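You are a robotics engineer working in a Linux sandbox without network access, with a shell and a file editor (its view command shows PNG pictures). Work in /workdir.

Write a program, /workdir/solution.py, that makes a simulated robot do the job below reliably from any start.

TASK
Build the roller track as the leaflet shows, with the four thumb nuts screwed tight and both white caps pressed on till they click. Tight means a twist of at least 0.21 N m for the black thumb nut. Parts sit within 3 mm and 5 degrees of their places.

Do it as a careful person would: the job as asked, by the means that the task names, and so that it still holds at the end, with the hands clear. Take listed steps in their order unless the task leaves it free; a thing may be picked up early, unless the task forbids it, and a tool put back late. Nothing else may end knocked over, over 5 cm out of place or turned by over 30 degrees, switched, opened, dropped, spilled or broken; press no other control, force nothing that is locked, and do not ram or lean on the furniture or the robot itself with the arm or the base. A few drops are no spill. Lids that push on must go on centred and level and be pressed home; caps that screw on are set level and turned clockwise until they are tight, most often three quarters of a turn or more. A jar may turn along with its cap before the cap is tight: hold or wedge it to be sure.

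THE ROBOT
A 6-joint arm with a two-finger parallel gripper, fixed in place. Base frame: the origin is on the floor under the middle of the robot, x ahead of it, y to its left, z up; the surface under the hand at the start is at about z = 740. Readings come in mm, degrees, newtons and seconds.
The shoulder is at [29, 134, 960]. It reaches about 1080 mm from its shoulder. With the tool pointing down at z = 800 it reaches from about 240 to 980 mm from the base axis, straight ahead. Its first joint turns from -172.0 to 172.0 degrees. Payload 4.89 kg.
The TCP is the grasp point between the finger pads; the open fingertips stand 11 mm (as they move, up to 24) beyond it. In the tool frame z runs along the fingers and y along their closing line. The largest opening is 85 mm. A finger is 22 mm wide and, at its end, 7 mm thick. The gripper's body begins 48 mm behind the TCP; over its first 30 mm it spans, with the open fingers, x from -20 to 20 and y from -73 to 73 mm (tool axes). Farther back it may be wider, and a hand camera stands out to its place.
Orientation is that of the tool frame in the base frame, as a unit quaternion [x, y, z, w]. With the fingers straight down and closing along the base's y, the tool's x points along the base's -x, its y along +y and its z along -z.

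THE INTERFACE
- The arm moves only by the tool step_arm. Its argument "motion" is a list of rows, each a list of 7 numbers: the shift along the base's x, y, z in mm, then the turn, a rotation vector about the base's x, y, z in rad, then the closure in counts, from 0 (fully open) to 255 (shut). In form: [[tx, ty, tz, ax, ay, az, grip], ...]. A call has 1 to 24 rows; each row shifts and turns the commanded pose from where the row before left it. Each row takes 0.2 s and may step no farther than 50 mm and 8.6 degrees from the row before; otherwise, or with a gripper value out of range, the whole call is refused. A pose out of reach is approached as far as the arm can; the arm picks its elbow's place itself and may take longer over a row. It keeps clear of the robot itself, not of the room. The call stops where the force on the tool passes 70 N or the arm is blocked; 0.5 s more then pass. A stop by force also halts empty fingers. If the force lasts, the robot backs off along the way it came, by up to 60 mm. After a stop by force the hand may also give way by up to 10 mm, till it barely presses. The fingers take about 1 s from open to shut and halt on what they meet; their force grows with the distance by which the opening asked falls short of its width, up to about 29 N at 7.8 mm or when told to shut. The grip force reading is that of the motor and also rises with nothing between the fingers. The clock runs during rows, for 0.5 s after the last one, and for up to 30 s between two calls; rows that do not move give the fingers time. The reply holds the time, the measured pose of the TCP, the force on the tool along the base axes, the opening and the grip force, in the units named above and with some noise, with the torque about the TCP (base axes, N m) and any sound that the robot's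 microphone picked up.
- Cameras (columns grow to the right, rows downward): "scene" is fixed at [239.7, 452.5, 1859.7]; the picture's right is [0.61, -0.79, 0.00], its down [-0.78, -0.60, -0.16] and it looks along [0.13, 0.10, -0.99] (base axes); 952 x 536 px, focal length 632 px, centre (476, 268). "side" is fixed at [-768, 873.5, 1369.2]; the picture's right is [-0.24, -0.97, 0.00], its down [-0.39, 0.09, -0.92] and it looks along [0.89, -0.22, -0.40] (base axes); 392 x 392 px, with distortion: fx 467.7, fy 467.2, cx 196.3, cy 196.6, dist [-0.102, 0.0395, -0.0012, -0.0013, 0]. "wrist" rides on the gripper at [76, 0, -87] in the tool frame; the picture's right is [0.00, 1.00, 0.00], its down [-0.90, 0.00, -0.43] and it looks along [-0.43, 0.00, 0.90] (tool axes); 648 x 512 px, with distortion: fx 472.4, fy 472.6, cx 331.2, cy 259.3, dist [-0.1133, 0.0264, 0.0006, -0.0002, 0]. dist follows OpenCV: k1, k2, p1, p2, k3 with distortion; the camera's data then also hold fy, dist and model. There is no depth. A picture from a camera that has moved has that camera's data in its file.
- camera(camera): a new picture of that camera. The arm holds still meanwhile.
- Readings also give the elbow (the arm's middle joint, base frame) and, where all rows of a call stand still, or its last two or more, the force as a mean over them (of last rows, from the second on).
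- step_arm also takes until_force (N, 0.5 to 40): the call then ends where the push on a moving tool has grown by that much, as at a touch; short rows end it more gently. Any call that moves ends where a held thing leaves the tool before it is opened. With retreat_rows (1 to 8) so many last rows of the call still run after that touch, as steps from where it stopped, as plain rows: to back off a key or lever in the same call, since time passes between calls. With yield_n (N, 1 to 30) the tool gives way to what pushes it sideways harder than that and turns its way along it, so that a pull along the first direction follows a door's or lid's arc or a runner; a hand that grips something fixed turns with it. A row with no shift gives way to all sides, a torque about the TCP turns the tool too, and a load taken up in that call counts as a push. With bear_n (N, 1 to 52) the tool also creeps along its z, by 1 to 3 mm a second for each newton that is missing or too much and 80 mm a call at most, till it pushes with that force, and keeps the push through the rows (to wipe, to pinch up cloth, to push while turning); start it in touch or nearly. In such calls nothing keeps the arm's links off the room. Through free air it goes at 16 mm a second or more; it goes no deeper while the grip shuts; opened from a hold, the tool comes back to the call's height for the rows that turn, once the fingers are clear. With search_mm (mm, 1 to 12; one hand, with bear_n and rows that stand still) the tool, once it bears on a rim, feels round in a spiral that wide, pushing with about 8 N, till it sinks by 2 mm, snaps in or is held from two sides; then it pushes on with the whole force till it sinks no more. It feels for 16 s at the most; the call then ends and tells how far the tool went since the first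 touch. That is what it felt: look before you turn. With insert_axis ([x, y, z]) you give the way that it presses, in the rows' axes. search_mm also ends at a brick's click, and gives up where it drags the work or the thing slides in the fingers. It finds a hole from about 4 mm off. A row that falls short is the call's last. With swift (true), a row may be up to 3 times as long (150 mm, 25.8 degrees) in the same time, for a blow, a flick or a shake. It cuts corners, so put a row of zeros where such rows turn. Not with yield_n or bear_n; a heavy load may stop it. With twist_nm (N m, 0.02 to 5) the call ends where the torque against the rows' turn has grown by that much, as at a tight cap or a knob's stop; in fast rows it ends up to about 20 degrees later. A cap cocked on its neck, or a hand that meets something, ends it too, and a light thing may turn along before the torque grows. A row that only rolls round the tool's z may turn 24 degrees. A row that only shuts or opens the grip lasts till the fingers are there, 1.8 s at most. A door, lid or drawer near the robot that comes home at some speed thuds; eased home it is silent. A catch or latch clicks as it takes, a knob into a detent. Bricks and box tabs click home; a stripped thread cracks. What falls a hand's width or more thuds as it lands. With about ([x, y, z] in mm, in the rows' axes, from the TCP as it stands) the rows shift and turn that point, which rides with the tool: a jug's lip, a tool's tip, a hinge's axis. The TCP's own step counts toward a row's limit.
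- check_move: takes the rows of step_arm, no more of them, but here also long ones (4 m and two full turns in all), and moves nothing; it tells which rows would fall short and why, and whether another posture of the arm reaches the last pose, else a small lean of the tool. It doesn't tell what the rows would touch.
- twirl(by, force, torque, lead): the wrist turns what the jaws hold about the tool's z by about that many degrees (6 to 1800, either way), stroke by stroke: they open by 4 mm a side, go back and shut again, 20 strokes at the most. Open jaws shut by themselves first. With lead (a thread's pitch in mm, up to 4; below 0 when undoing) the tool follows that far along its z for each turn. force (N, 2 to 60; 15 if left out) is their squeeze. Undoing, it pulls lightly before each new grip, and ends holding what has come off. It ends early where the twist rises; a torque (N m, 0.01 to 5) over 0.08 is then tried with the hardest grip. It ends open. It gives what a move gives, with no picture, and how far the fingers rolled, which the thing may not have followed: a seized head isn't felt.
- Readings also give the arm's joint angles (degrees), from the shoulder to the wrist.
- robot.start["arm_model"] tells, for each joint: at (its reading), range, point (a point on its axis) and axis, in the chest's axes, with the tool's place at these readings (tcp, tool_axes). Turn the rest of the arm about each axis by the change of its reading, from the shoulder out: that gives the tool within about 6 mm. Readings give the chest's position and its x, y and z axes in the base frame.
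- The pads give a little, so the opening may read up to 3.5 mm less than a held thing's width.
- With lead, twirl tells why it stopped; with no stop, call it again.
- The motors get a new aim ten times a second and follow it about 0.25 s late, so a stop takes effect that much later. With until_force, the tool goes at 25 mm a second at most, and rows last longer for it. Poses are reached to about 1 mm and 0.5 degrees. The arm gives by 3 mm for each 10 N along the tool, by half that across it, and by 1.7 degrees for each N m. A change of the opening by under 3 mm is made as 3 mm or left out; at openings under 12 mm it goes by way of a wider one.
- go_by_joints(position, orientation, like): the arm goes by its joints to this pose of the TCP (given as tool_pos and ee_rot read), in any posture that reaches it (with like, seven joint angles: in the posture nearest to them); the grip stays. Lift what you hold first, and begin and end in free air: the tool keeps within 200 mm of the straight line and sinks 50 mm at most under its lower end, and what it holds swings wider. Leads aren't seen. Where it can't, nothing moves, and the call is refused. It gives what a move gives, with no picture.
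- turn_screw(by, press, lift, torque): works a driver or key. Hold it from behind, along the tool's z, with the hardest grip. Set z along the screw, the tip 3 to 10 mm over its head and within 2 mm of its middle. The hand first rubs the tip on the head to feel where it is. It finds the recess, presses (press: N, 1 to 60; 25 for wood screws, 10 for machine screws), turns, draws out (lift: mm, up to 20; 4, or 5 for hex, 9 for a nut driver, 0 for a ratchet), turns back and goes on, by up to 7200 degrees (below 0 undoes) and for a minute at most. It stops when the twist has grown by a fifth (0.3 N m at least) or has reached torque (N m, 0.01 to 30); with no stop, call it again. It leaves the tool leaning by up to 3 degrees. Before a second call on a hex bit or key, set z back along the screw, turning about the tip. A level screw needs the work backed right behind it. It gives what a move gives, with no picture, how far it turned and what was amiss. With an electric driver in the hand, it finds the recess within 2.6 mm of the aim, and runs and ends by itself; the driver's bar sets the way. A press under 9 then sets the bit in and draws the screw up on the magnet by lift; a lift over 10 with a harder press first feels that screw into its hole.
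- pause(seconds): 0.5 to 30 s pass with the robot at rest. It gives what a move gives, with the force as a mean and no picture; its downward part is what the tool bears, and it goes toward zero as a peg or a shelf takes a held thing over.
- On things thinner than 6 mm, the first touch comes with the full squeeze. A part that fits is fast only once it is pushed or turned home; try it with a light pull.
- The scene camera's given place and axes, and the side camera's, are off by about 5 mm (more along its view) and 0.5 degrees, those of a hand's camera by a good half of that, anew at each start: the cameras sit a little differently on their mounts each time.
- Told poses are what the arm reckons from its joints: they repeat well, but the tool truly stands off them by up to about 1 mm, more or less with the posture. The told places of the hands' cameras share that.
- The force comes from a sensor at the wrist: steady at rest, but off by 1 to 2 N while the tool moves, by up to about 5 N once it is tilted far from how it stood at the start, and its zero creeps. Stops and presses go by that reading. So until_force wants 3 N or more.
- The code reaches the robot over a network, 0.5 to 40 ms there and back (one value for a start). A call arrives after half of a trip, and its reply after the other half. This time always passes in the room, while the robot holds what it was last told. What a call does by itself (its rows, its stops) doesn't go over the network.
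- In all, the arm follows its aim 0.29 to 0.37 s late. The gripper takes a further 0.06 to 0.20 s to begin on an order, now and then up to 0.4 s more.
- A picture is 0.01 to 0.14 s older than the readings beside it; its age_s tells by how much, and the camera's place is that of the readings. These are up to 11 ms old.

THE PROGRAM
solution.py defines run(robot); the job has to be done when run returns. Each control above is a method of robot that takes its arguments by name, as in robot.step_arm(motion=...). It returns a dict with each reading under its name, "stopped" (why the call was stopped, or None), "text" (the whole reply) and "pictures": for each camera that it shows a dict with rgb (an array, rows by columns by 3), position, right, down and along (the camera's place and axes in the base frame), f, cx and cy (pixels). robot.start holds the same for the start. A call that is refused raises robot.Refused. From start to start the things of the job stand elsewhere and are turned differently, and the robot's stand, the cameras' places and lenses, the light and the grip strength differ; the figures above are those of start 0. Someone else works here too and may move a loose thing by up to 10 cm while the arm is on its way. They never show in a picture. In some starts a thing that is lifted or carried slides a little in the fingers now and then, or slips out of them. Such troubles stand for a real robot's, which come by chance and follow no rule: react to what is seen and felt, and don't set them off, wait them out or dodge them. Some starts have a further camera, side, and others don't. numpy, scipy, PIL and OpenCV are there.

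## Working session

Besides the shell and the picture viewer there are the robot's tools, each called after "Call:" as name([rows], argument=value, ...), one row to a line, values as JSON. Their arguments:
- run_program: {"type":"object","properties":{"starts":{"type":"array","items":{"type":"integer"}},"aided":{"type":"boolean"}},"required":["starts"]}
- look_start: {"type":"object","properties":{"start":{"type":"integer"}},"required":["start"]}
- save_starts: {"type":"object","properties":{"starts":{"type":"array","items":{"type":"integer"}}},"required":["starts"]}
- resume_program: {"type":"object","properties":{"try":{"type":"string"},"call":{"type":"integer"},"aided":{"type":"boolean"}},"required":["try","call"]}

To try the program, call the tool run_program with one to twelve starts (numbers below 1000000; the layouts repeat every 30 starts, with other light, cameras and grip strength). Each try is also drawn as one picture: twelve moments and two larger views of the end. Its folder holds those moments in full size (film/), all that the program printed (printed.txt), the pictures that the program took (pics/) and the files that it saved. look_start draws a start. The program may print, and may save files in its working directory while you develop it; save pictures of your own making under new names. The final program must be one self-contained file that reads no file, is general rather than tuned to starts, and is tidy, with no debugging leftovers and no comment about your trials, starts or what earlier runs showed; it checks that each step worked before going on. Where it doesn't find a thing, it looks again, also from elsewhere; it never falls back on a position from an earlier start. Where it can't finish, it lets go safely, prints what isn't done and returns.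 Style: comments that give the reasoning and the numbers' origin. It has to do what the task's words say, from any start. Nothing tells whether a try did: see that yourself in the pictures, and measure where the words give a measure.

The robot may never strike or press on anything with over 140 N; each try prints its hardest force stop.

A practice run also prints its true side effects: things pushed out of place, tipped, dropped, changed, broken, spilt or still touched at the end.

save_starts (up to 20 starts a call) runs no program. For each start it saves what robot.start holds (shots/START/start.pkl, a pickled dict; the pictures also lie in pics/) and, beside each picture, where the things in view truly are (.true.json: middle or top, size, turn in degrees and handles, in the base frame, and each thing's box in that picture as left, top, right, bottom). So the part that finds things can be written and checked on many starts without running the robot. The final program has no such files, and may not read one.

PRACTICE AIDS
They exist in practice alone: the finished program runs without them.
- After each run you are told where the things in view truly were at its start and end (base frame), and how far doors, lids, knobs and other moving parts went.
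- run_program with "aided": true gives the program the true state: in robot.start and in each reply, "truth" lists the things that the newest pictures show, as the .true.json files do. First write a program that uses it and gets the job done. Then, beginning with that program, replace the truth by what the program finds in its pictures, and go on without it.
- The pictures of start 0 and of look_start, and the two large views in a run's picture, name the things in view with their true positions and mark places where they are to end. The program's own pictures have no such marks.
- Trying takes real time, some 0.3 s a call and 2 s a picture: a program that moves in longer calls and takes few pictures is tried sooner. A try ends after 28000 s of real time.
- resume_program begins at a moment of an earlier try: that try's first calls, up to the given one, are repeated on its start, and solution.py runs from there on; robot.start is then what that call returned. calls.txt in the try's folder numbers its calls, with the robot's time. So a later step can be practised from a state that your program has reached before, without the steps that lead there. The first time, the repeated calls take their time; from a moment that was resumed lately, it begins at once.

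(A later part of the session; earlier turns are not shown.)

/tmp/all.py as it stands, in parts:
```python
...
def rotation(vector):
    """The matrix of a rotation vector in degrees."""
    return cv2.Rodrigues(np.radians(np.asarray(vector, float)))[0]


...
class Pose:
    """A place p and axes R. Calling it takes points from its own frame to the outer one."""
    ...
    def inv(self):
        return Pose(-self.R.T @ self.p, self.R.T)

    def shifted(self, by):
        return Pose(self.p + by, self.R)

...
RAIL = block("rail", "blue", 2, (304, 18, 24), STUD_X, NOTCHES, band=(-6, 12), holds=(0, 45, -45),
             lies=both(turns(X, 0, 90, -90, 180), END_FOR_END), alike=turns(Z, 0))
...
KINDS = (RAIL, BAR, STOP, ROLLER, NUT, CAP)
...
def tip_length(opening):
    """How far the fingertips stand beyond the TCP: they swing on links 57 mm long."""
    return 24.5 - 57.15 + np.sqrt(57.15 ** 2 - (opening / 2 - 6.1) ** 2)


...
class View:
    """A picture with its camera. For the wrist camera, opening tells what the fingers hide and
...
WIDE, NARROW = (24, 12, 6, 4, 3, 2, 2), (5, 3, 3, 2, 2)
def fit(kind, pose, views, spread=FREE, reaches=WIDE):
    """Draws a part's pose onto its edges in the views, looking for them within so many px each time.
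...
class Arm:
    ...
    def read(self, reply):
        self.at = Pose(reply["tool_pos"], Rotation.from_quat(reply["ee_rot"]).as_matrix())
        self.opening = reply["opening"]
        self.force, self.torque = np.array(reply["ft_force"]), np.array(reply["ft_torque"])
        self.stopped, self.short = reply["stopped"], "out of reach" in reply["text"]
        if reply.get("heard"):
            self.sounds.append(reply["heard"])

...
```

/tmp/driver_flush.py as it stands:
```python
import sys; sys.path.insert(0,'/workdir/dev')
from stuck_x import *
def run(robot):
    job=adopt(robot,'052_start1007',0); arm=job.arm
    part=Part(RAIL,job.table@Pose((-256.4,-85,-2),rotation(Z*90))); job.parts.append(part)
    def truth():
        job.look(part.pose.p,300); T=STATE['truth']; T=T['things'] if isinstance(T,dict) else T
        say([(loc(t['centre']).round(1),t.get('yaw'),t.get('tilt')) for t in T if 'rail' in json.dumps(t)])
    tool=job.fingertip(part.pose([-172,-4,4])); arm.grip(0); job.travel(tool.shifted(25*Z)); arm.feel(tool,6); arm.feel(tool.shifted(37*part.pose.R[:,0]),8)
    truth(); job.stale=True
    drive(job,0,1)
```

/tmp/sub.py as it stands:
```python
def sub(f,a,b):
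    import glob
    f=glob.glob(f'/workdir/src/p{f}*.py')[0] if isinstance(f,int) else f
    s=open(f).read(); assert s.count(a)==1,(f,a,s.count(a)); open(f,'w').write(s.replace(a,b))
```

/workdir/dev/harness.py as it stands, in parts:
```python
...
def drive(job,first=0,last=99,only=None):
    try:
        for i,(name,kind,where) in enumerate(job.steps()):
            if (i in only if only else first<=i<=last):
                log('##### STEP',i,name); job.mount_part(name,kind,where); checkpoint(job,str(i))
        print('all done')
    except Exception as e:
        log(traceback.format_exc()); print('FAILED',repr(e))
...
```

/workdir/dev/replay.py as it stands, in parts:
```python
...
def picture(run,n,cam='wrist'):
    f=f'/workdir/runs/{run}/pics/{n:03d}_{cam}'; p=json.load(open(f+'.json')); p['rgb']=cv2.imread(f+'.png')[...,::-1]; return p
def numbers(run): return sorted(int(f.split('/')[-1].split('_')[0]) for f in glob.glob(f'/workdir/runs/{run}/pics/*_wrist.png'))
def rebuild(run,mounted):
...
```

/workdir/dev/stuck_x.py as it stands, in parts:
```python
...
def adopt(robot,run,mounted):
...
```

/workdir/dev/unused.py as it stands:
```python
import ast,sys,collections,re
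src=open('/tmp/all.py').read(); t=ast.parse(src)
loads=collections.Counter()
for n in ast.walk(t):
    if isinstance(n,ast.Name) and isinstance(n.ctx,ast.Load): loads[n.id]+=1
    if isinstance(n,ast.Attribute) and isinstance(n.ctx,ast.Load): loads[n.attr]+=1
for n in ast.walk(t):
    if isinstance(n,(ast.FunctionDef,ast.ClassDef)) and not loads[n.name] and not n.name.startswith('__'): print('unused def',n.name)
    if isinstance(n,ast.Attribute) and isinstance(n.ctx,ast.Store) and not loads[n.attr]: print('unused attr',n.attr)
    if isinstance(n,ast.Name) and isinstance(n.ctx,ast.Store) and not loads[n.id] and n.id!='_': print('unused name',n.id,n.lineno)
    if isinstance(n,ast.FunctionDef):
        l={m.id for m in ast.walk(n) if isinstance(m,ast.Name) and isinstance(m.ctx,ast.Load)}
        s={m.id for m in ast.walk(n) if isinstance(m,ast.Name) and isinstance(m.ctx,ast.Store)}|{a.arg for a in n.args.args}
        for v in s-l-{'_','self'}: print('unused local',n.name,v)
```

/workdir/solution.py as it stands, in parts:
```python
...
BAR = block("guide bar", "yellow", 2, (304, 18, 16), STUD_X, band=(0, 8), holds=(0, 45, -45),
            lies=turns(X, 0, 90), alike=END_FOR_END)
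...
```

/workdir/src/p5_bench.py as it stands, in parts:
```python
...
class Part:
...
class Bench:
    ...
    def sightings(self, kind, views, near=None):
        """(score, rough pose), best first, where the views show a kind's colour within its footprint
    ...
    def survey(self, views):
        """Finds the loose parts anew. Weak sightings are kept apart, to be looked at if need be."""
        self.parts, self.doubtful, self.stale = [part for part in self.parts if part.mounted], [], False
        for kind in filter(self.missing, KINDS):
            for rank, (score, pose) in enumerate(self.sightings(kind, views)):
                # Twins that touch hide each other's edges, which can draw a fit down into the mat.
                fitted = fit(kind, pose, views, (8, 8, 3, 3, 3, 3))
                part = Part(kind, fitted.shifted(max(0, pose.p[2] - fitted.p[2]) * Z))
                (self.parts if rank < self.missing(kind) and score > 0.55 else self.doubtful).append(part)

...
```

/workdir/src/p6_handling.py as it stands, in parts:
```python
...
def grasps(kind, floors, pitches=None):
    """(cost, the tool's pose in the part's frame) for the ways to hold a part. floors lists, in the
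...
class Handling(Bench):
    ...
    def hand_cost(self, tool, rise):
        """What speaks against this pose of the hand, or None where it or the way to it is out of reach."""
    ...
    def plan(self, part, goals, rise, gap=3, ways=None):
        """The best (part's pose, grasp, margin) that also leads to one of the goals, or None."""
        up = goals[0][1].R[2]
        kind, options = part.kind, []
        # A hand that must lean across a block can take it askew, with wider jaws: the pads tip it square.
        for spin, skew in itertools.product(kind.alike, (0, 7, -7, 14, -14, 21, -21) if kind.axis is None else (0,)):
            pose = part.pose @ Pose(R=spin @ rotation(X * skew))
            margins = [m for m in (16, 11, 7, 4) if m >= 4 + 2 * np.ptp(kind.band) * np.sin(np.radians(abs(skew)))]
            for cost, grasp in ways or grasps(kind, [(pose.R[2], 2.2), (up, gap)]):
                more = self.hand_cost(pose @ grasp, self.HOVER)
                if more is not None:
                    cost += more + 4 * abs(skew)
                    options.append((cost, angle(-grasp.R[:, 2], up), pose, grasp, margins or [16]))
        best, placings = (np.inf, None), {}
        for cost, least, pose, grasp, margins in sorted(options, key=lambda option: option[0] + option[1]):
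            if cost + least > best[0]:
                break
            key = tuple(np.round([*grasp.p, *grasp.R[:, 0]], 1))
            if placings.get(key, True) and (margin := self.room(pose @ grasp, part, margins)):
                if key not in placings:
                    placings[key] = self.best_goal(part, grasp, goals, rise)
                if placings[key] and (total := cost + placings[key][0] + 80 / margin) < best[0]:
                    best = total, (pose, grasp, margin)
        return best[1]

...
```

```bash
cd /workdir && cat > /tmp/t1.py <<'E'
import sys; sys.path.insert(0,'/workdir/dev')
from replay import *
job=rebuild('052_start1007',0)
run='055_start1007'
ns=numbers(run)
V={n:View(picture(run,n),85.2,job.mount) for n in ns}
hi=[n for n in ns if job.table.inv()(V[n].tool.p)[2]>270]
sets=[hi[i:i+6] for i in range(0,len(hi),6)]
print(sets)
def pl(p):
    q=job.table.inv()@p; return f'{q.p.round(1)} yaw {np.degrees(np.arctan2(q.R[1,0],q.R[0,0])):.1f} roll {np.degrees(np.arcsin(q.R[2,1])):.1f} pitch {np.degrees(np.arcsin(q.R[2,0])):.1f}'
for s in sets:
    views=[V[n] for n in s]
    print(s)
    for score,pose in job.sightings(RAIL,views)[:2]:
        print('  sight',round(score,2),pl(pose))
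        for sp,re in (((8,8,3,3,3,3),WIDE),((8,8,3,.01,3,3),WIDE),((8,8,.01,.01,3,3),WIDE),((8,8,.01,.01,3,3),NARROW),((8,8,3,3,3,3),NARROW)):
            print('      ',sp,len(re),pl(fit(RAIL,pose,views,sp,re)))
E
python3 /tmp/t1.py
```

```text
[[72, 74, 76, 78, 81, 83], [128, 131, 133, 135, 137, 139], [182, 184, 186, 188, 190, 192], [224, 226, 228, 230, 232, 234], [276, 278, 280, 282, 284, 286], [317, 319, 321, 323, 325, 327], [358, 360, 362, 364, 366, 368], [408, 410, 412, 415, 417, 419], [461, 463, 465, 467, 469, 471]]
[72, 74, 76, 78, 81, 83]
  sight 0.72 [-256.  -52.   -2.] yaw 90.0 roll 0.0 pitch 0.0
       (8, 8, 3, 3, 3, 3) 7 [-256.2  -56.3   -1.3] yaw 89.9 roll 1.0 pitch -0.3
       (8, 8, 3, 0.01, 3, 3) 7 [-256.1  -56.4   -1.2] yaw 89.9 roll -0.0 pitch -0.3
       (8, 8, 0.01, 0.01, 3, 3) 7 [-256.   -56.1   -2. ] yaw 89.9 roll -0.0 pitch -0.3
       (8, 8, 0.01, 0.01, 3, 3) 5 [-256.   -56.1   -2. ] yaw 89.9 roll 0.0 pitch -0.3
       (8, 8, 3, 3, 3, 3) 5 [-256.2  -56.3   -1.3] yaw 89.9 roll 1.1 pitch -0.3
  sight 0.72 [-276.  -50.   -2.] yaw 90.0 roll 0.0 pitch 0.0
       (8, 8, 3, 3, 3, 3) 7 [-274.7  -54.7  -10.3] yaw 90.0 roll -3.7 pitch 3.4
       (8, 8, 3, 0.01, 3, 3) 7 [-275.3  -55.2   -1.6] yaw 89.9 roll -0.0 pitch -0.1
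       (8, 8, 0.01, 0.01, 3, 3) 7 [-275.3  -55.    -2. ] yaw 89.9 roll -0.0 pitch -0.1
       (8, 8, 0.01, 0.01, 3, 3) 5 [-275.4  -55.    -2. ] yaw 89.9 roll -0.0 pitch -0.1
       (8, 8, 3, 3, 3, 3) 5 [-274.8  -55.    -2.1] yaw 89.9 roll -3.0 pitch 0.0
[128, 131, 133, 135, 137, 139]
  sight 0.71 [-258.  -52.   -2.] yaw 90.0 roll 0.0 pitch 0.0
       (8, 8, 3, 3, 3, 3) 7 [-258.1  -56.    -1.7] yaw 89.7 roll 1.5 pitch -0.2
       (8, 8, 3, 0.01, 3, 3) 7 [-257.9  -56.1   -1.6] yaw 89.8 roll -0.0 pitch -0.2
       (8, 8, 0.01, 0.01, 3, 3) 7 [-257.8  -55.9   -2. ] yaw 89.7 roll -0.0 pitch -0.3
       (8, 8, 0.01, 0.01, 3, 3) 5 [-257.8  -55.9   -2. ] yaw 89.7 roll -0.0 pitch -0.3
       (8, 8, 3, 3, 3, 3) 5 [-258.1  -56.1   -1.7] yaw 89.7 roll 1.5 pitch -0.2
  sight 0.71 [-278.  -50.   -2.] yaw 90.0 roll 0.0 pitch 0.0
       (8, 8, 3, 3, 3, 3) 7 [-275.2  -54.3  -13.4] yaw 89.7 roll -10.5 pitch 4.8
       (8, 8, 3, 0.01, 3, 3) 7 [-276.7  -55.5   -0.9] yaw 89.7 roll -0.0 pitch -0.3
       (8, 8, 0.01, 0.01, 3, 3) 7 [-276.7  -55.    -2. ] yaw 89.8 roll -0.0 pitch 0.4
       (8, 8, 0.01, 0.01, 3, 3) 5 [-276.7  -55.    -2. ] yaw 89.8 roll -0.0 pitch 0.4
       (8, 8, 3, 3, 3, 3) 5 [-276.5  -55.3   -1.4] yaw 89.7 roll -2.5 pitch -0.1
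[182, 184, 186, 188, 190, 192]
  sight 0.72 [-258.  -50.   -2.] yaw 90.0 roll 0.0 pitch 0.0
       (8, 8, 3, 3, 3, 3) 7 [-258.4  -56.    -1.5] yaw 89.7 roll 1.1 pitch -0.2
       (8, 8, 3, 0.01, 3, 3) 7 [-258.2  -56.    -1.5] yaw 89.7 roll -0.0 pitch -0.2
       (8, 8, 0.01, 0.01, 3, 3) 7 [-258.2  -55.8   -2. ] yaw 89.7 roll -0.0 pitch -0.2
       (8, 8, 0.01, 0.01, 3, 3) 5 [-258.2  -55.9   -2. ] yaw 89.7 roll -0.0 pitch -0.2
       (8, 8, 3, 3, 3, 3) 5 [-258.4  -56.    -1.5] yaw 89.7 roll 1.1 pitch -0.2
  sight 0.71 [-278.  -50.   -2.] yaw 90.0 roll 0.0 pitch 0.0
       (8, 8, 3, 3, 3, 3) 7 [-269.6  -52.5  -12.6] yaw 90.4 roll -21.7 pitch 2.7
       (8, 8, 3, 0.01, 3, 3) 7 [-276.8  -55.1   -2.1] yaw 89.8 roll -0.0 pitch 0.3
       (8, 8, 0.01, 0.01, 3, 3) 7 [-276.8  -55.    -2. ] yaw 89.8 roll -0.0 pitch 0.4
       (8, 8, 0.01, 0.01, 3, 3) 5 [-276.8  -55.1   -2. ] yaw 89.8 roll -0.0 pitch 0.4
       (8, 8, 3, 3, 3, 3) 5 [-276.7  -55.    -2.4] yaw 89.8 roll -2.1 pitch 0.2
[224, 226, 228, 230, 232, 234]
  sight 0.72 [-258.  -50.   -2.] yaw 90.0 roll 0.0 pitch 0.0
       (8, 8, 3, 3, 3, 3) 7 [-258.1  -56.3   -1.1] yaw 89.7 roll 0.9 pitch -0.2
       (8, 8, 3, 0.01, 3, 3) 7 [-258.   -56.3   -1.1] yaw 89.7 roll -0.0 pitch -0.2
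       (8, 8, 0.01, 0.01, 3, 3) 7 [-257.9  -55.9   -2. ] yaw 89.7 roll -0.0 pitch -0.3
       (8, 8, 0.01, 0.01, 3, 3) 5 [-257.9  -55.9   -1.9] yaw 89.7 roll -0.0 pitch -0.3
       (8, 8, 3, 3, 3, 3) 5 [-258.1  -56.3   -1.1] yaw 89.7 roll 0.9 pitch -0.2
  sight 0.71 [-278.  -50.   -2.] yaw 90.0 roll 0.0 pitch 0.0
       (8, 8, 3, 3, 3, 3) 7 [-273.   -54.5  -14.9] yaw 90.1 roll -16.1 pitch 5.3
       (8, 8, 3, 0.01, 3, 3) 7 [-276.7  -55.6   -0.8] yaw 89.8 roll -0.0 pitch -0.3
       (8, 8, 0.01, 0.01, 3, 3) 7 [-276.5  -55.1   -2. ] yaw 89.9 roll -0.0 pitch 0.2
       (8, 8, 0.01, 0.01, 3, 3) 5 [-276.5  -55.1   -2. ] yaw 89.9 roll -0.0 pitch 0.2
       (8, 8, 3, 3, 3, 3) 5 [-276.5  -55.4   -1.5] yaw 89.8 roll -2.5 pitch -0.1
[276, 278, 280, 282, 284, 286]
  sight 0.72 [-258.  -50.   -2.] yaw 90.0 roll 0.0 pitch 0.0
       (8, 8, 3, 3, 3, 3) 7 [-259.4  -56.1   -1.2] yaw 89.6 roll 0.8 pitch -0.2
       (8, 8, 3, 0.01, 3, 3) 7 [-259.3  -56.1   -1.2] yaw 89.6 roll -0.0 pitch -0.2
       (8, 8, 0.01, 0.01, 3, 3) 7 [-259.2  -55.8   -2. ] yaw 89.5 roll -0.0 pitch -0.3
       (8, 8, 0.01, 0.01, 3, 3) 5 [-259.2  -55.8   -2. ] yaw 89.5 roll -0.0 pitch -0.3
       (8, 8, 3, 3, 3, 3) 5 [-259.4  -56.1   -1.3] yaw 89.6 roll 0.8 pitch -0.2
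  sight 0.71 [-278.  -50.   -2.] yaw 90.0 roll 0.0 pitch 0.0
       (8, 8, 3, 3, 3, 3) 7 [-273.7  -54.4  -14.6] yaw 89.9 roll -17.2 pitch 5.3
       (8, 8, 3, 0.01, 3, 3) 7 [-277.3  -55.2   -1.7] yaw 89.7 roll -0.0 pitch 0.1
       (8, 8, 0.01, 0.01, 3, 3) 7 [-277.3  -55.1   -2. ] yaw 89.7 roll -0.0 pitch 0.1
       (8, 8, 0.01, 0.01, 3, 3) 5 [-277.3  -55.1   -2. ] yaw 89.7 roll -0.0 pitch 0.1
       (8, 8, 3, 3, 3, 3) 5 [-277.2  -55.3   -1.6] yaw 89.6 roll -1.3 pitch 0.0
[317, 319, 321, 323, 325, 327]
  sight 0.72 [-258.  -50.   -2.] yaw 90.0 roll 0.0 pitch 0.0
       (8, 8, 3, 3, 3, 3) 7 [-259.4  -56.1   -1.5] yaw 89.6 roll 0.7 pitch -0.2
       (8, 8, 3, 0.01, 3, 3) 7 [-259.3  -56.1   -1.5] yaw 89.6 roll -0.0 pitch -0.2
       (8, 8, 0.01, 0.01, 3, 3) 7 [-259.2  -55.9   -2. ] yaw 89.6 roll -0.0 pitch -0.2
       (8, 8, 0.01, 0.01, 3, 3) 5 [-259.2  -55.9   -2. ] yaw 89.6 roll -0.0 pitch -0.2
       (8, 8, 3, 3, 3, 3) 5 [-259.4  -56.1   -1.5] yaw 89.6 roll 0.7 pitch -0.2
  sight 0.71 [-278.  -50.   -2.] yaw 90.0 roll 0.0 pitch 0.0
       (8, 8, 3, 3, 3, 3) 7 [-265.1  -53.1  -13.4] yaw 87.6 roll -9.5 pitch 3.3
       (8, 8, 3, 0.01, 3, 3) 7 [-277.3  -55.1   -2.1] yaw 89.7 roll 0.0 pitch 0.1
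       (8, 8, 0.01, 0.01, 3, 3) 7 [-277.3  -55.2   -2. ] yaw 89.7 roll -0.0 pitch 0.1
       (8, 8, 0.01, 0.01, 3, 3) 5 [-277.3  -55.2   -2. ] yaw 89.7 roll -0.0 pitch 0.1
       (8, 8, 3, 3, 3, 3) 5 [-277.2  -55.2   -2. ] yaw 89.6 roll -1.2 pitch 0.1
[358, 360, 362, 364, 366, 368]
  sight 0.71 [-258.  -50.   -2.] yaw 90.0 roll 0.0 pitch 0.0
       (8, 8, 3, 3, 3, 3) 7 [-259.4  -56.    -1.3] yaw 89.6 roll 0.8 pitch -0.2
       (8, 8, 3, 0.01, 3, 3) 7 [-259.3  -56.    -1.2] yaw 89.6 roll -0.0 pitch -0.2
       (8, 8, 0.01, 0.01, 3, 3) 7 [-259.3  -55.7   -2. ] yaw 89.6 roll -0.0 pitch -0.2
       (8, 8, 0.01, 0.01, 3, 3) 5 [-259.3  -55.7   -2. ] yaw 89.6 roll -0.0 pitch -0.2
       (8, 8, 3, 3, 3, 3) 5 [-259.4  -56.    -1.3] yaw 89.6 roll 0.8 pitch -0.2
  sight 0.71 [-278.  -50.   -2.] yaw 90.0 roll 0.0 pitch 0.0
       (8, 8, 3, 3, 3, 3) 7 [-272.3  -54.3  -13. ] yaw 89.8 roll -21.1 pitch 5.4
       (8, 8, 3, 0.01, 3, 3) 7 [-277.4  -55.3   -1.2] yaw 89.7 roll 0.0 pitch -0.1
       (8, 8, 0.01, 0.01, 3, 3) 7 [-277.3  -55.    -2. ] yaw 89.7 roll 0.0 pitch 0.1
       (8, 8, 0.01, 0.01, 3, 3) 5 [-277.3  -55.    -2. ] yaw 89.7 roll -0.0 pitch 0.1
       (8, 8, 3, 3, 3, 3) 5 [-277.2  -55.2   -1.3] yaw 89.6 roll -1.6 pitch -0.0
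[408, 410, 412, 415, 417, 419]
  sight 0.72 [-262.  -50.   -2.] yaw 90.0 roll 0.0 pitch 0.0
       (8, 8, 3, 3, 3, 3) 7 [-262.4  -55.7   -1.3] yaw 89.8 roll 1.1 pitch -0.2
       (8, 8, 3, 0.01, 3, 3) 7 [-262.3  -55.7   -1.3] yaw 89.8 roll -0.0 pitch -0.2
       (8, 8, 0.01, 0.01, 3, 3) 7 [-262.2  -55.4   -2. ] yaw 89.7 roll -0.0 pitch -0.3
       (8, 8, 0.01, 0.01, 3, 3) 5 [-262.2  -55.4   -2. ] yaw 89.7 roll -0.0 pitch -0.3
       (8, 8, 3, 3, 3, 3) 5 [-262.4  -55.7   -1.3] yaw 89.8 roll 1.1 pitch -0.2
  sight 0.71 [-282.  -50.   -2.] yaw 90.0 roll 0.0 pitch 0.0
       (8, 8, 3, 3, 3, 3) 7 [-276.7  -54.4  -15.3] yaw 89.7 roll -13.0 pitch 5.4
       (8, 8, 3, 0.01, 3, 3) 7 [-280.5  -55.2   -1.4] yaw 89.8 roll 0.0 pitch -0.1
       (8, 8, 0.01, 0.01, 3, 3) 7 [-280.4  -55.    -2. ] yaw 89.8 roll -0.0 pitch 0.2
       (8, 8, 0.01, 0.01, 3, 3) 5 [-280.4  -55.    -2. ] yaw 89.8 roll -0.0 pitch 0.2
       (8, 8, 3, 3, 3, 3) 5 [-280.4  -54.9   -2.2] yaw 89.7 roll -1.2 pitch 0.1
[461, 463, 465, 467, 469, 471]
  sight 0.97 [-282.  -50.   -2.] yaw 90.0 roll 0.0 pitch 0.0
       (8, 8, 3, 3, 3, 3) 7 [-280.9  -55.2   -1.3] yaw 89.7 roll 0.3 pitch -0.2
       (8, 8, 3, 0.01, 3, 3) 7 [-280.8  -55.2   -1.3] yaw 89.7 roll -0.0 pitch -0.2
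       (8, 8, 0.01, 0.01, 3, 3) 7 [-280.9  -55.    -2. ] yaw 89.7 roll 0.0 pitch -0.1
       (8, 8, 0.01, 0.01, 3, 3) 5 [-280.9  -55.    -2. ] yaw 89.7 roll -0.0 pitch -0.1
       (8, 8, 3, 3, 3, 3) 5 [-280.9  -55.2   -1.3] yaw 89.7 roll 0.3 pitch -0.2
  sight 0.92 [-242.  -52.   -2.] yaw 90.0 roll 0.0 pitch 0.0
       (8, 8, 3, 3, 3, 3) 7 [-243.1  -55.5   -0.8] yaw 90.2 roll 13.0 pitch 1.3
       (8, 8, 3, 0.01, 3, 3) 7 [-244.   -55.6   -4.8] yaw 89.8 roll 0.0 pitch 0.1
       (8, 8, 0.01, 0.01, 3, 3) 7 [-242.2  -55.9   -2. ] yaw 90.8 roll 0.0 pitch -1.0
       (8, 8, 0.01, 0.01, 3, 3) 5 [-242.2  -55.9   -2. ] yaw 90.8 roll 0.0 pitch -1.0
       (8, 8, 3, 3, 3, 3) 5 [-242.9  -55.4   -1.3] yaw 90.2 roll 13.4 pitch 1.6
```

```bash
cd /workdir && cat > /tmp/e.py <<'E'
exec(open('/tmp/sub.py').read())
sub(5,'''                # Twins that touch hide each other's edges, which can draw a fit down into the mat.
                fitted = fit(kind, pose, views, (8, 8, 3, 3, 3, 3))
                part = Part(kind, fitted.shifted(max(0, pose.p[2] - fitted.p[2]) * Z))
''','''                # Twins that touch hide each other's edges, which would roll a free fit over into the mat.
                part = Part(kind, fit(kind, pose, views, (8, 8, 3, 0.01, 3, 3)))
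''')
sub(6,'''            pose = part.pose @ Pose(R=spin @ rotation(X * skew))
            margins = [m for m in (16, 11, 7, 4) if m >= 4 + 2 * np.ptp(kind.band) * np.sin(np.radians(abs(skew)))]
            for cost, grasp in ways or grasps(kind, [(pose.R[2], 2.2), (up, gap)]):
                more = self.hand_cost(pose @ grasp, self.HOVER)
                if more is not None:
''','''            pose, slope = part.pose @ Pose(R=spin @ rotation(X * skew)), np.sin(np.radians(abs(skew)))
            margins = [m for m in (16, 11, 7, 4) if m >= 4 + 2 * np.ptp(kind.band) * slope]
            for cost, grasp in ways or grasps(kind, [(pose.R[2], 2.2), (up, gap)]):
                bite = kind.half[2] - grasp(tip_length(kind.width) * Z)[2] - kind.width / 2 * slope
                more = self.hand_cost(pose @ grasp, self.HOVER)
                if more is not None and (bite > 3 or not skew):     # or the higher pad would slide over the top
''')
E
python3 /tmp/e.py; cat build; cat > /tmp/t2.py <<'E'
import sys; sys.path.insert(0,'/workdir/dev')
from replay import *
import multiprocessing as mp
def one(run):
    job=rebuild(run,0); views=job.first; out=[]
    for kind in KINDS:
        for score,pose in job.sightings(kind,views)[:kind.count]:
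            a=fit(kind,pose,views,(8,8,3,3,3,3)); b=fit(kind,pose,views,(8,8,3,.01,3,3))
            d=np.linalg.norm(a(kind.corners)-b(kind.corners),axis=1).max()
            if d>1.5: out.append(f'{kind.name} {d:.1f} {(pose.inv()@a).p} {(pose.inv()@b).p}')
    return run,out
if __name__=='__main__':
    runs=[os.path.basename(r) for r in sorted(glob.glob('/workdir/runs/052_*')+glob.glob('/workdir/runs/048_*'))]
    with mp.Pool(4) as p:
        for r,o in p.imap(one,runs): print(r,o)
E
nproc; time python3 /tmp/t2.py
```

```text
#!/bin/bash
# ./build final|dev : writes solution.py
cd /workdir
if [ "$1" = final ]; then cat src/p*.py > solution.py; else cp dev/driver.py solution.py; fi
python -m py_compile solution.py && awk 'length>120{print FILENAME": "FNR": too long"}' src/p*.py; wc -l solution.py
2
048_start271 ['rail 6.2 [-1.35 -0.36  1.11] [ 4.79 -0.5   1.11]', 'guide bar 3.2 [-7.16 -2.58  8.6 ] [-6.06 -1.67  7.17]']
048_start273 ['guide bar 3.5 [-0.99 -1.51  1.24] [-0.78 -0.44  0.69]', 'thumb nut 1.8 [-1.91 -2.65  1.84] [-1.6  -2.45  3.16]']
048_start275 ['guide bar 3.2 [-4.48 -1.22 11.67] [-4.16 -0.35 10.38]']
048_start276 []
048_start277 ['cap 1.6 [ 1.24 -0.03 13.62] [ 1.02  0.48 14.11]']
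048_start279 ['cap 13.5 [0.02 2.5  0.08] [ 0.02  2.45 13.36]']
048_start281 []
048_start287 []
048_start290 ['thumb nut 2.0 [-0.16 -0.25  0.61] [-0.17 -0.26  0.54]']
048_start291 ['guide bar 2.0 [-2.46 -0.09  8.3 ] [-2.58  0.62  8.51]', 'thumb nut 1.6 [-5.93 -0.3   1.52] [-5.13 -0.07  0.62]']
048_start294 ['guide bar 3.1 [-2.73 -0.88  9.18] [-2.15 -0.1   8.04]', 'thumb nut 1.7 [-0.23 -0.34  0.44] [-0.3  -0.39  0.26]']
048_start295 ['guide bar 5.4 [ 2.94 -2.76  9.98] [ 3.41 -1.49  7.85]', 'thumb nut 1.5 [1.46 1.   2.44] [1.31 0.7  2.34]', 'thumb nut 1.9 [ 1.73 -1.47  3.37] [ 1.38 -1.88  2.93]', 'cap 2.8 [0.26 0.21 0.92] [0.72 0.56 0.51]']
052_start1007 []
052_start10545 ['guide bar 4.4 [-6.54 -2.99  7.51] [-6.06 -1.83  5.46]']
052_start11672 []
052_start12804 ['guide bar 2.2 [-4.55 -0.37  8.98] [-4.3   0.22  8.28]', 'thumb nut 1.8 [ 0.11 -1.19  4.58] [ 0.23 -1.36  5.16]']
052_start2214 ['guide bar 3.3 [-2.67 -0.83  9.06] [-2.13  0.07  7.58]']
052_start3341 []
052_start4472 []
Still running in the background as job /tmp/bash_jobs.1000/5c96f81ef1b6 (pid 15554).
```

```bash
kill -- -$(cat /tmp/bash_jobs.1000/5c96f81ef1b6/pid); cd /workdir && cat > /tmp/e.py <<'E'
exec(open('/tmp/sub.py').read())
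sub(5,'''                part = Part(kind, fit(kind, pose, views, (8, 8, 3, 0.01, 3, 3)))
''','''                part = Part(kind, fit(kind, pose, views, (8, 8, 3, 0.01 if kind in (RAIL, BAR) else 3, 3, 3)))
''')
E
python3 /tmp/e.py; cp /tmp/driver_flush.py solution.py
```

```text
(no output)
```

Call:
resume_program(try="052_start1007", call=43, aided=true)

```text
start 1007: the program ran to its end; ended at 484 s after 151 calls; force stops 0; side effects: none; picture: runs/056_start1007/film.png
truly, at the start (base frame, mm): notched rail middle [377.0, 759.0, 764.0], turned -135.0 degrees; guide bar middle [303.0, 840.0, 760.0], turned 45.0 degrees; notched rail middle [338.0, 798.0, 764.0], turned 45.0 degrees; guide bar middle [190.0, 932.0, 756.0], turned -96.0 degrees; track roller middle [651.0, 291.0, 766.0], turned 45.0 degrees; track roller middle [690.0, 330.0, 766.0], turned 45.0 degrees; track roller middle [729.0, 368.0, 766.0], turned 45.0 degrees; track roller middle [768.0, 407.0, 766.0], turned 45.0 degrees; track roller middle [807.0, 446.0, 766.0], turned 45.0 degrees; track roller middle [846.0, 485.0, 766.0], turned 45.0 degrees; end stop middle [438.0, 590.0, 775.0], turned 40.0 degrees; black thumb nut middle [366.0, 649.0, 760.0], turned -45.0 degrees; black thumb nut middle [538.0, 405.0, 760.0], turned 135.0 degrees; black thumb nut middle [402.0, 530.0, 760.0], turned -64.0 degrees; black thumb nut middle [317.0, 614.0, 760.0], turned 110.0 degrees; pin cap middle [450.0, 487.0, 760.0], turned 99.0 degrees
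truly, at the end (base frame, mm): notched rail middle [632.0, 702.0, 778.0], turned -45.0 degrees; guide bar middle [303.0, 840.0, 760.0], turned 45.0 degrees; notched rail middle [512.0, 582.0, 778.0], turned 135.0 degrees; guide bar middle [190.0, 932.0, 756.0], turned -96.0 degrees; track roller middle [651.0, 291.0, 766.0], turned 45.0 degrees; track roller middle [690.0, 330.0, 766.0], turned 45.0 degrees; track roller middle [729.0, 368.0, 766.0], turned 45.0 degrees; track roller middle [768.0, 407.0, 766.0], turned 45.0 degrees; track roller middle [807.0, 446.0, 766.0], turned 45.0 degrees; track roller middle [846.0, 485.0, 766.0], turned 45.0 degrees; end stop middle [438.0, 590.0, 775.0], turned 40.0 degrees; black thumb nut middle [366.0, 649.0, 760.0], turned -45.0 degrees; black thumb nut middle [538.0, 405.0, 760.0], turned 135.0 degrees; black thumb nut middle [402.0, 530.0, 760.0], turned -64.0 degrees; black thumb nut middle [317.0, 614.0, 760.0], turned 110.0 degrees; pin cap middle [450.0, 487.0, 760.0], turned 99.0 degrees
[(array([-256.4,  -55.3,   -1.8]), -135.0, 0), (array([-275.5,  -54.6,   -1.8]), 45.0, 0)]
all done
```

```bash
cd /workdir && grep -v -E "^\s+(\?|guide|end stop|roller|thumb|cap|TRUE)" runs/056_start1007/log.txt | cut -c1-170 | sed -n '18,120p'
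```

```text
> survey 
< survey [15.1s] 
       rail [-255.95  -56.25   -1.18] [-0.24  0.24 89.88]
       rail [-275.36  -55.53   -0.97] [-0.22  0.22 89.9 ]
> inspect rail
   #23 t153/40 17  at [-189.4 -107.4  144. ] F [-0.5  0.4 -0.1] T [ 0.08 -0.04 -0.01] op 85.1/0 
   #25 t156/42 7  at [-245.2  -13.5  157.9] F [ 0.6 -0.3  1.4] T [-0.01  0.11 -0.02] op 85.1/0 
   #27 t161/44 24  at [-329.5  -97.2  136.6] F [0.3 0.4 0.3] T [-0.04  0.09  0.  ] op 85.1/0 
   #28 t162/44 1  at [-329.4  -97.2  136.6] F [0.2 0.2 0.2] T [0.04 0.08 0.02] op 85.1/0 
  fit[inspect] rail 0.81 [-256.22  -55.85   -1.46] [ 0.17  0.18 89.93] 
  fit[inspect] rail 0.81 [-256.22  -55.85   -1.46] [ 0.16  0.17 89.93] 
< inspect [24.9s] True [-256.22  -55.85   -1.46] [ 0.16  0.17 89.93]
> plan rail  15 3 
< plan [1.0s] None
> inspect rail
   #30 t184/67 24  at [-212.5 -107.1  143.4] F [-0.6  0.2 -0.4] T [-0.02 -0.05  0.01] op 85.1/0 
   #31 t186/68 3  at [-207.5 -107.4  143.2] F [-0.5  0.1 -0.4] T [ 0.04 -0.04 -0.01] op 85.1/0 
   #33 t188/69 7  at [-261.   -22.9  156.9] F [ 0.2 -0.2  1. ] T [ 0.06  0.04 -0.01] op 85.1/0 
   #35 t193/71 24  at [-348.4  -97.3  135.5] F [0.1 0.1 0.2] T [0.   0.04 0.01] op 85.1/0 
   #36 t194/71 1  at [-348.3  -97.2  135.6] F [-0.1  0.1  0.3] T [-0.04  0.02  0.01] op 85.1/0 
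  fit[inspect] rail 0.78 [-275.36  -54.8    -1.57] [  0.44  -0.47 -90.1 ] 
  fit[inspect] rail 0.78 [-275.37  -54.8    -1.56] [  0.44  -0.47 -90.1 ] 
< inspect [25.1s] True [-275.37  -54.8    -1.56] [  0.44  -0.47 -90.1 ]
> plan rail  15 3 
< plan [1.0s] None
> restage rail
> draw_aside rail
> plan rail  30
< plan [4.2s] None
> nudge rail 
   #38 t216/97 2  at [-348.3  -97.2  135.5] F [0.  0.1 0.2] T [0.   0.03 0.01] op 0.0/29 
   #39 t220/99 17  at [-245.4  109.7   50.2] F [-0.  -0.1  0. ] T [ 0.08  0.01 -0.03] op 0.0/30 
   #40 t223/100 9 {'until_force': 6} at [-247.   108.8   26.1] F [ 0.1 -0.3 -0.1] T [0.08 0.06 0.  ] op 0.0/29 
   #41 t226/103 12 {'until_force': 8} at [-245.2   74.4   26.4] F [-0.3  0.6  0.2] T [ 0.08  0.01 -0.01] op 0.0/30 
   #42 t227/104 3  at [-245.3   74.    98.8] F [ 0.1 -0.4 -1. ] T [ 0.13  0.04 -0.03] op 0.0/30 
   #43 t229/105 2  at [-245.3   74.    98.8] F [ 0.2 -0.4 -0.9] T [ 0.1   0.06 -0.02] op 84.7/0 
   #44 t233/106 13  at [-413.8 -170.1  284.5] F [ 0.3 -0.8  0.2] T [ 0.03 -0.01  0.01] op 84.7/0 
   #46 t235/108 7  at [-286.4 -160.5  291.3] F [-0.1 -0.1 -0.4] T [ 0.02 -0.04  0.01] op 84.7/0 
   #48 t237/109 7  at [-140.4 -167.   291.2] F [ 0.2  0.1 -0.4] T [-0.02 -0.04  0.02] op 84.7/0 
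   #50 t239/111 7  at [  10.9 -172.5  291.5] F [ 0.1 -0.1 -0.7] T [ 0.01 -0.05  0.02] op 84.7/0 
   #52 t241/112 7  at [ 160.6 -171.9  290.9] F [ 0.1 -0.1 -0.3] T [-0.01 -0.08  0.01] op 84.7/0 
   #54 t243/114 7  at [ 303.3 -167.9  290.6] F [ 0.   0.2 -0.4] T [-0.04 -0.04  0.01] op 84.7/0 
> survey 
< survey [15.0s] 
       rail [-275.07  -55.42   -1.4 ] [-0.11  0.11 89.91]
       rail [-256.04  -85.76   -0.96] [-0.25  0.25 89.36]
> inspect rail
   #56 t262/138 17  at [-189.7 -137.9  145.8] F [-0.2  0.3 -0.4] T [ 0.08  0.06 -0.02] op 84.7/0 
   #58 t265/139 7  at [-245.8  -43.1  158.5] F [0.5 0.  1.1] T [0.09 0.09 0.01] op 84.7/0 
   #60 t270/142 24  at [-329.3 -126.6  134.6] F [0.5 0.2 0. ] T [-0.01  0.11 -0.02] op 84.7/0 
   #61 t271/142 1  at [-329.4 -126.6  134.5] F [ 0.4  0.1 -0.1] T [-0.01  0.06 -0.02] op 84.7/0 
  fit[inspect] rail 0.84 [-256.25  -85.32   -1.44] [ 0.06  0.07 89.36] 
  fit[inspect] rail 0.84 [-256.25  -85.33   -1.44] [ 0.06  0.07 89.36] 
< inspect [24.5s] True [-256.25  -85.33   -1.44] [ 0.06  0.07 89.36]
> plan rail  15 3 
< plan [0.8s] None
> inspect rail
   #63 t289/162 24  at [-212.2 -107.3  143.7] F [-0.3  0.1 -0.3] T [-0.02 -0.02 -0.01] op 84.7/0 
   #64 t290/163 3  at [-207.4 -105.9  143.8] F [-0.6 -0.2 -0.6] T [ 0.08 -0.03 -0.02] op 84.7/0 
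   #66 t292/164 7  at [-260.   -23.6  157.1] F [0.3 0.  0.9] T [0.03 0.01 0.01] op 84.7/0 
   #68 t298/168 24  at [-349.   -95.9  135.8] F [ 0.3 -0.   0.1] T [0.04 0.08 0.  ] op 84.7/0 
   #69 t299/169 1  at [-348.9  -95.9  135.7] F [0.3 0.2 0.1] T [-0.01  0.11  0.  ] op 84.7/0 
  fit[inspect] rail 0.78 [-275.18  -54.89   -1.52] [  0.34  -0.38 -90.12] 
  fit[inspect] rail 0.78 [-275.18  -54.88   -1.52] [  0.34  -0.38 -90.12] 
< inspect [23.8s] True [-275.18  -54.88   -1.52] [  0.34  -0.38 -90.12]
> plan rail  15 3 
< plan [0.7s] None
> restage rail
> draw_aside rail
> plan rail  30
< plan [0.9s] tool [-257.79 -225.32   25.99] tilt 0 roll 20 pitch 0 grasp [-140.      0.     27.43] margin 16
> seize rail   16
   #71 t313/184 13  at [-257.7 -226.1   70. ] F [ 0.1  0.3 -0.1] T [-0.03  0.03 -0.01] op 84.7/0 
  fit[seize] rail 0.94 [-256.35  -85.29   -1.52] [-0.   -0.03 89.35] d=[ 0.03  0.09 -0.08] [-0.11 -0.02 -0.  ]
   #73 t315/185 2  at [-257.7 -226.1   70. ] F [ 0.1  0.1 -0.2] T [-0.03  0.06 -0.01] op 33.8/0 
   #74 t317/186 7 {'until_force': 6} at [-257.5 -225.    46.5] F [ 0.   0.1 -0.1] T [0.   0.03 0.01] op 33.8/0 
   #75 t319/187 4 {'until_force': 6} at [-258.2 -224.9   34. ] F [-0.2  0.2 -0.2] T [-0.01 -0.01  0.  ] op 33.8/0 
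   #76 t320/187 3 {'until_force': 6} at [-258.4 -224.8   26.2] F [-0.1  0.  -0.1] T [0.01 0.02 0.02] op 33.8/0 
   #77 t322/189 2  at [-258.4 -224.8   26.2] F [-0.2 -0.   0.1] T [ 0.06 -0.01  0.  ] op 17.9/42 
   #78 t324/191 7 {'until_force': 8} at [-238.4 -225.3   26.2] F [-0.6  0.2 -0.2] T [-0.21 -0.03 -0.01] op 17.9/42 
> let_go rail
   #79 t325/192 2  at [-238.4 -225.3   26.2] F [-0.5  0.2 -0.5] T [-0.05 -0.04  0.  ] op 24.7/0 
   #80 t327/192 3 {'until_force': 8} at [-238.2 -225.8   50.3] F [-0.1 -0.1 -1. ] T [ 0.04 -0.01  0.  ] op 24.7/0 
> inspect rail
   #81 t328/193 3  at [-238.2 -225.1   96.1] F [-0.1  0.2 -1. ] T [-0.01  0.01 -0.02] op 24.7/0 
   #82 t330/193 2  at [-238.2 -225.2   96. ] F [ 0.   0.1 -0.9] T [ 0.02  0.02 -0.03] op 85.1/0 
   #83 t334/195 18  at [-170.  -138.2  143.8] F [-0.2 -0.2 -0.6] T [ 0.04 -0.01  0.  ] op 85.1/0 
   #85 t336/196 7  at [-231.6  -32.4  159.3] F [ 0.6 -0.4  1.4] T [0.08 0.06 0.  ] op 85.1/0 
   #87 t342/198 24  at [-311.2 -127.7  135.1] F [0.1 0.3 0.2] T [-0.01  0.06 -0.03] op 85.1/0 
   #88 t343/198 1  at [-311.1 -127.6  135.1] F [0.2 0.1 0.1] T [ 0.07  0.07 -0.01] op 85.1/0 
  fit[inspect] rail 0.85 [-237.04  -85.98   -1.38] [-0.15 -0.14 89.54] 
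  fit[inspect] rail 0.85 [-237.04  -85.99   -1.38] [-0.15 -0.14 89.54] 
< inspect [15.6s] True [-237.04  -85.99   -1.38] [-0.15 -0.14 89.54]
> plan rail  15 3 
< plan [0.2s] tool [-237.09  -85.98   16.05] tilt 0 roll 15 pitch 0 grasp [ 0.    0.   17.43] margin 7
> take rail   7
> seize rail   7
   #90 t355/211 13  at [-236.7  -85.8   60.6] F [ 0.1 -0.1 -0.3] T [ 0.04  0.03 -0.01] op 85.1/0 
  fit[seize] rail 0.96 [-236.7   -86.33   -1.06] [-0.15 -0.27 89.51] d=[-0.34 -0.34  0.31] [-0.08 -0.09 -0.03]
   #92 t358/213 2  at [-236.7  -85.8   60.6] F [-0.1 -0.1 -0.1] T [ 0.02 -0.04  0.  ] op 24.3/0 
   #93 t360/214 7 {'until_force': 6} at [-237.1  -86.2   36.7] F [ 0.1 -0.5 -0.1] T [0.12 0.01 0.01] op 24.3/0 
   #94 t361/214 4 {'until_force': 6} at [-236.9  -86.6   24. ] F [-0.1 -0.4 -0.3] T [ 0.07 -0.   -0.01] op 24.3/0 
   #95 t362/214 2 {'until_force': 6} at [-237.   -86.4   15.8] F [-0.2  0.2  0. ] T [-0.03 -0.04  0.01] op 24.3/0 
```

```bash
cd /workdir && cat > solution.py <<'E'
import sys; sys.path.insert(0,'/workdir/dev')
from stuck_x import *
def run(robot):
    job=adopt(robot,'048_start294',0); job.stale=True
    drive(job,0,1)
E
cat runs/050_start294/solution.py | tail -8
```

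```text
import sys; sys.path.insert(0,'/workdir/dev')
from stuck_x import *
def run(robot):
    job=adopt(robot,'048_start294',0); job.stale=True
    drive(job,0,1)
```

Call:
resume_program(try="048_start294", call=50)

```text
start 294: the program ran to its end; ended at 411 s after 113 calls; force stops 0; side effects: none; picture: runs/057_start294/film.png
truly, at the start (base frame, mm): notched rail middle [412.0, 723.0, 764.0], turned -135.0 degrees; guide bar middle [400.0, 852.0, 760.0], turned 43.0 degrees; notched rail middle [373.0, 762.0, 764.0], turned 45.0 degrees; guide bar middle [305.0, 942.0, 757.0], turned -118.0 degrees; track roller middle [687.0, 255.0, 766.0], turned 45.0 degrees; track roller middle [726.0, 294.0, 766.0], turned 45.0 degrees; track roller middle [764.0, 333.0, 766.0], turned 45.0 degrees; track roller middle [803.0, 372.0, 766.0], turned 45.0 degrees; track roller middle [842.0, 411.0, 766.0], turned 45.0 degrees; track roller middle [881.0, 450.0, 766.0], turned 45.0 degrees; end stop middle [582.0, 426.0, 775.0], turned 45.0 degrees; black thumb nut middle [508.0, 508.0, 760.0], turned -43.0 degrees; black thumb nut middle [374.0, 568.0, 760.0], turned -159.0 degrees; black thumb nut middle [457.0, 425.0, 753.0], turned 127.0 degrees; black thumb nut middle [515.0, 438.0, 760.0], turned -45.0 degrees; pin cap middle [607.0, 339.0, 760.0], turned -154.0 degrees
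truly, at the end (base frame, mm): notched rail middle [667.0, 667.0, 778.0], turned -45.0 degrees; guide bar middle [400.0, 852.0, 760.0], turned 43.0 degrees; notched rail middle [547.0, 546.0, 778.0], turned 135.0 degrees; guide bar middle [305.0, 942.0, 757.0], turned -118.0 degrees; track roller middle [687.0, 255.0, 766.0], turned 45.0 degrees; track roller middle [726.0, 294.0, 766.0], turned 45.0 degrees; track roller middle [764.0, 333.0, 766.0], turned 45.0 degrees; track roller middle [803.0, 372.0, 766.0], turned 45.0 degrees; track roller middle [842.0, 411.0, 766.0], turned 45.0 degrees; track roller middle [881.0, 450.0, 766.0], turned 45.0 degrees; end stop middle [582.0, 426.0, 775.0], turned 45.0 degrees; black thumb nut middle [508.0, 508.0, 760.0], turned -43.0 degrees; black thumb nut middle [374.0, 568.0, 760.0], turned -159.0 degrees; black thumb nut middle [457.0, 425.0, 753.0], turned 126.0 degrees; black thumb nut middle [515.0, 438.0, 760.0], turned -45.0 degrees; pin cap middle [607.0, 339.0, 760.0], turned -154.0 degrees
all done
```

```bash
cd /workdir && ./build final && cp solution.py /tmp/all.py && python3 dev/unused.py; diff /tmp/final_052.py solution.py; python3 -c "print([(n,n%30) for n in (13021,14133,15244,16355,17466,18577,19688,20799,21910,23022,24133,25244)])"; cp solution.py /tmp/final_058.py
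```

```text
1712 solution.py
unused def run
982c982,983
<                 part = Part(kind, fit(kind, pose, views, (8, 8, 3, 3, 3, 3)))
---
>                 # Twins that touch hide each other's edges, which would roll a free fit over into the mat.
>                 part = Part(kind, fit(kind, pose, views, (8, 8, 3, 0.01 if kind in (RAIL, BAR) else 3, 3, 3)))
1110,1111c1111,1112
<             pose = part.pose @ Pose(R=spin @ rotation(X * skew))
<             margins = [m for m in (16, 11, 7, 4) if m >= 4 + 2 * np.ptp(kind.band) * np.sin(np.radians(abs(skew)))]
---
>             pose, slope = part.pose @ Pose(R=spin @ rotation(X * skew)), np.sin(np.radians(abs(skew)))
>             margins = [m for m in (16, 11, 7, 4) if m >= 4 + 2 * np.ptp(kind.band) * slope]
1112a1114
>                 bite = kind.half[2] - grasp(tip_length(kind.width) * Z)[2] - kind.width / 2 * slope
1114c1116
<                 if more is not None:
---
>                 if more is not None and (bite > 3 or not skew):     # or the higher pad would slide over the top
1267c1269,1271
<             now, shift = room[len(room) // 2], shifts[room.argmax()]
---
>             if room[len(room) // 2] > min(12, room.max() - 3):
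>                 return False
>             shift = shifts[room.argmax()]
1271,1276c1275,1298
<             plan = now < min(12, room.max() - 3) and self.plan(other, goals, 30, ways=ways)
<             if plan:
<                 self.seize(other, *plan)
<                 self.arm.feel(self.arm.aim.shifted(shift), 8)
<                 self.let_go(kind)
<         return bool(plan)
---
>             plan = self.plan(other, goals, 30, ways=ways)
>             if not plan:
>                 return self.nudge(other, unit(shift))
>             self.seize(other, *plan)
>             self.arm.feel(self.arm.aim.shifted(shift), 8)
>             self.let_go(kind)
>         return True
> 
>     def nudge(self, part, aside):
>         """Frees an end that lies flush with its neighbour's: the shut fingertips push the block lengthwise
>         by a good pad's width. They keep to the side of its end face that is away from that neighbour."""
>         half = part.kind.half
>         for offset, end in itertools.product((4, 7, 10), (1, -1)):
>             push = -35 * end * part.pose.R[:, 0]
>             tool = self.fingertip(part.pose([end * (half[0] + 20), 0, half[2] - 8]) + offset * aside)
>             if min(self.clearance(tool, 0), self.clearance(tool.shifted(push), 0, part),
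>                    self.leaflet_gap(part.pose(part.kind.corners) + push, 0)) > 1:
>                 self.stale = True
>                 self.arm.grip(0)
>                 self.travel(tool.shifted(25 * Z))
>                 if not self.arm.feel(tool, 6):
>                     self.arm.feel(tool.shifted(push), 8)
>                 return True
>         return False
[(13021, 1), (14133, 3), (15244, 4), (16355, 5), (17466, 6), (18577, 7), (19688, 8), (20799, 9), (21910, 10), (23022, 12), (24133, 13), (25244, 14)]
```

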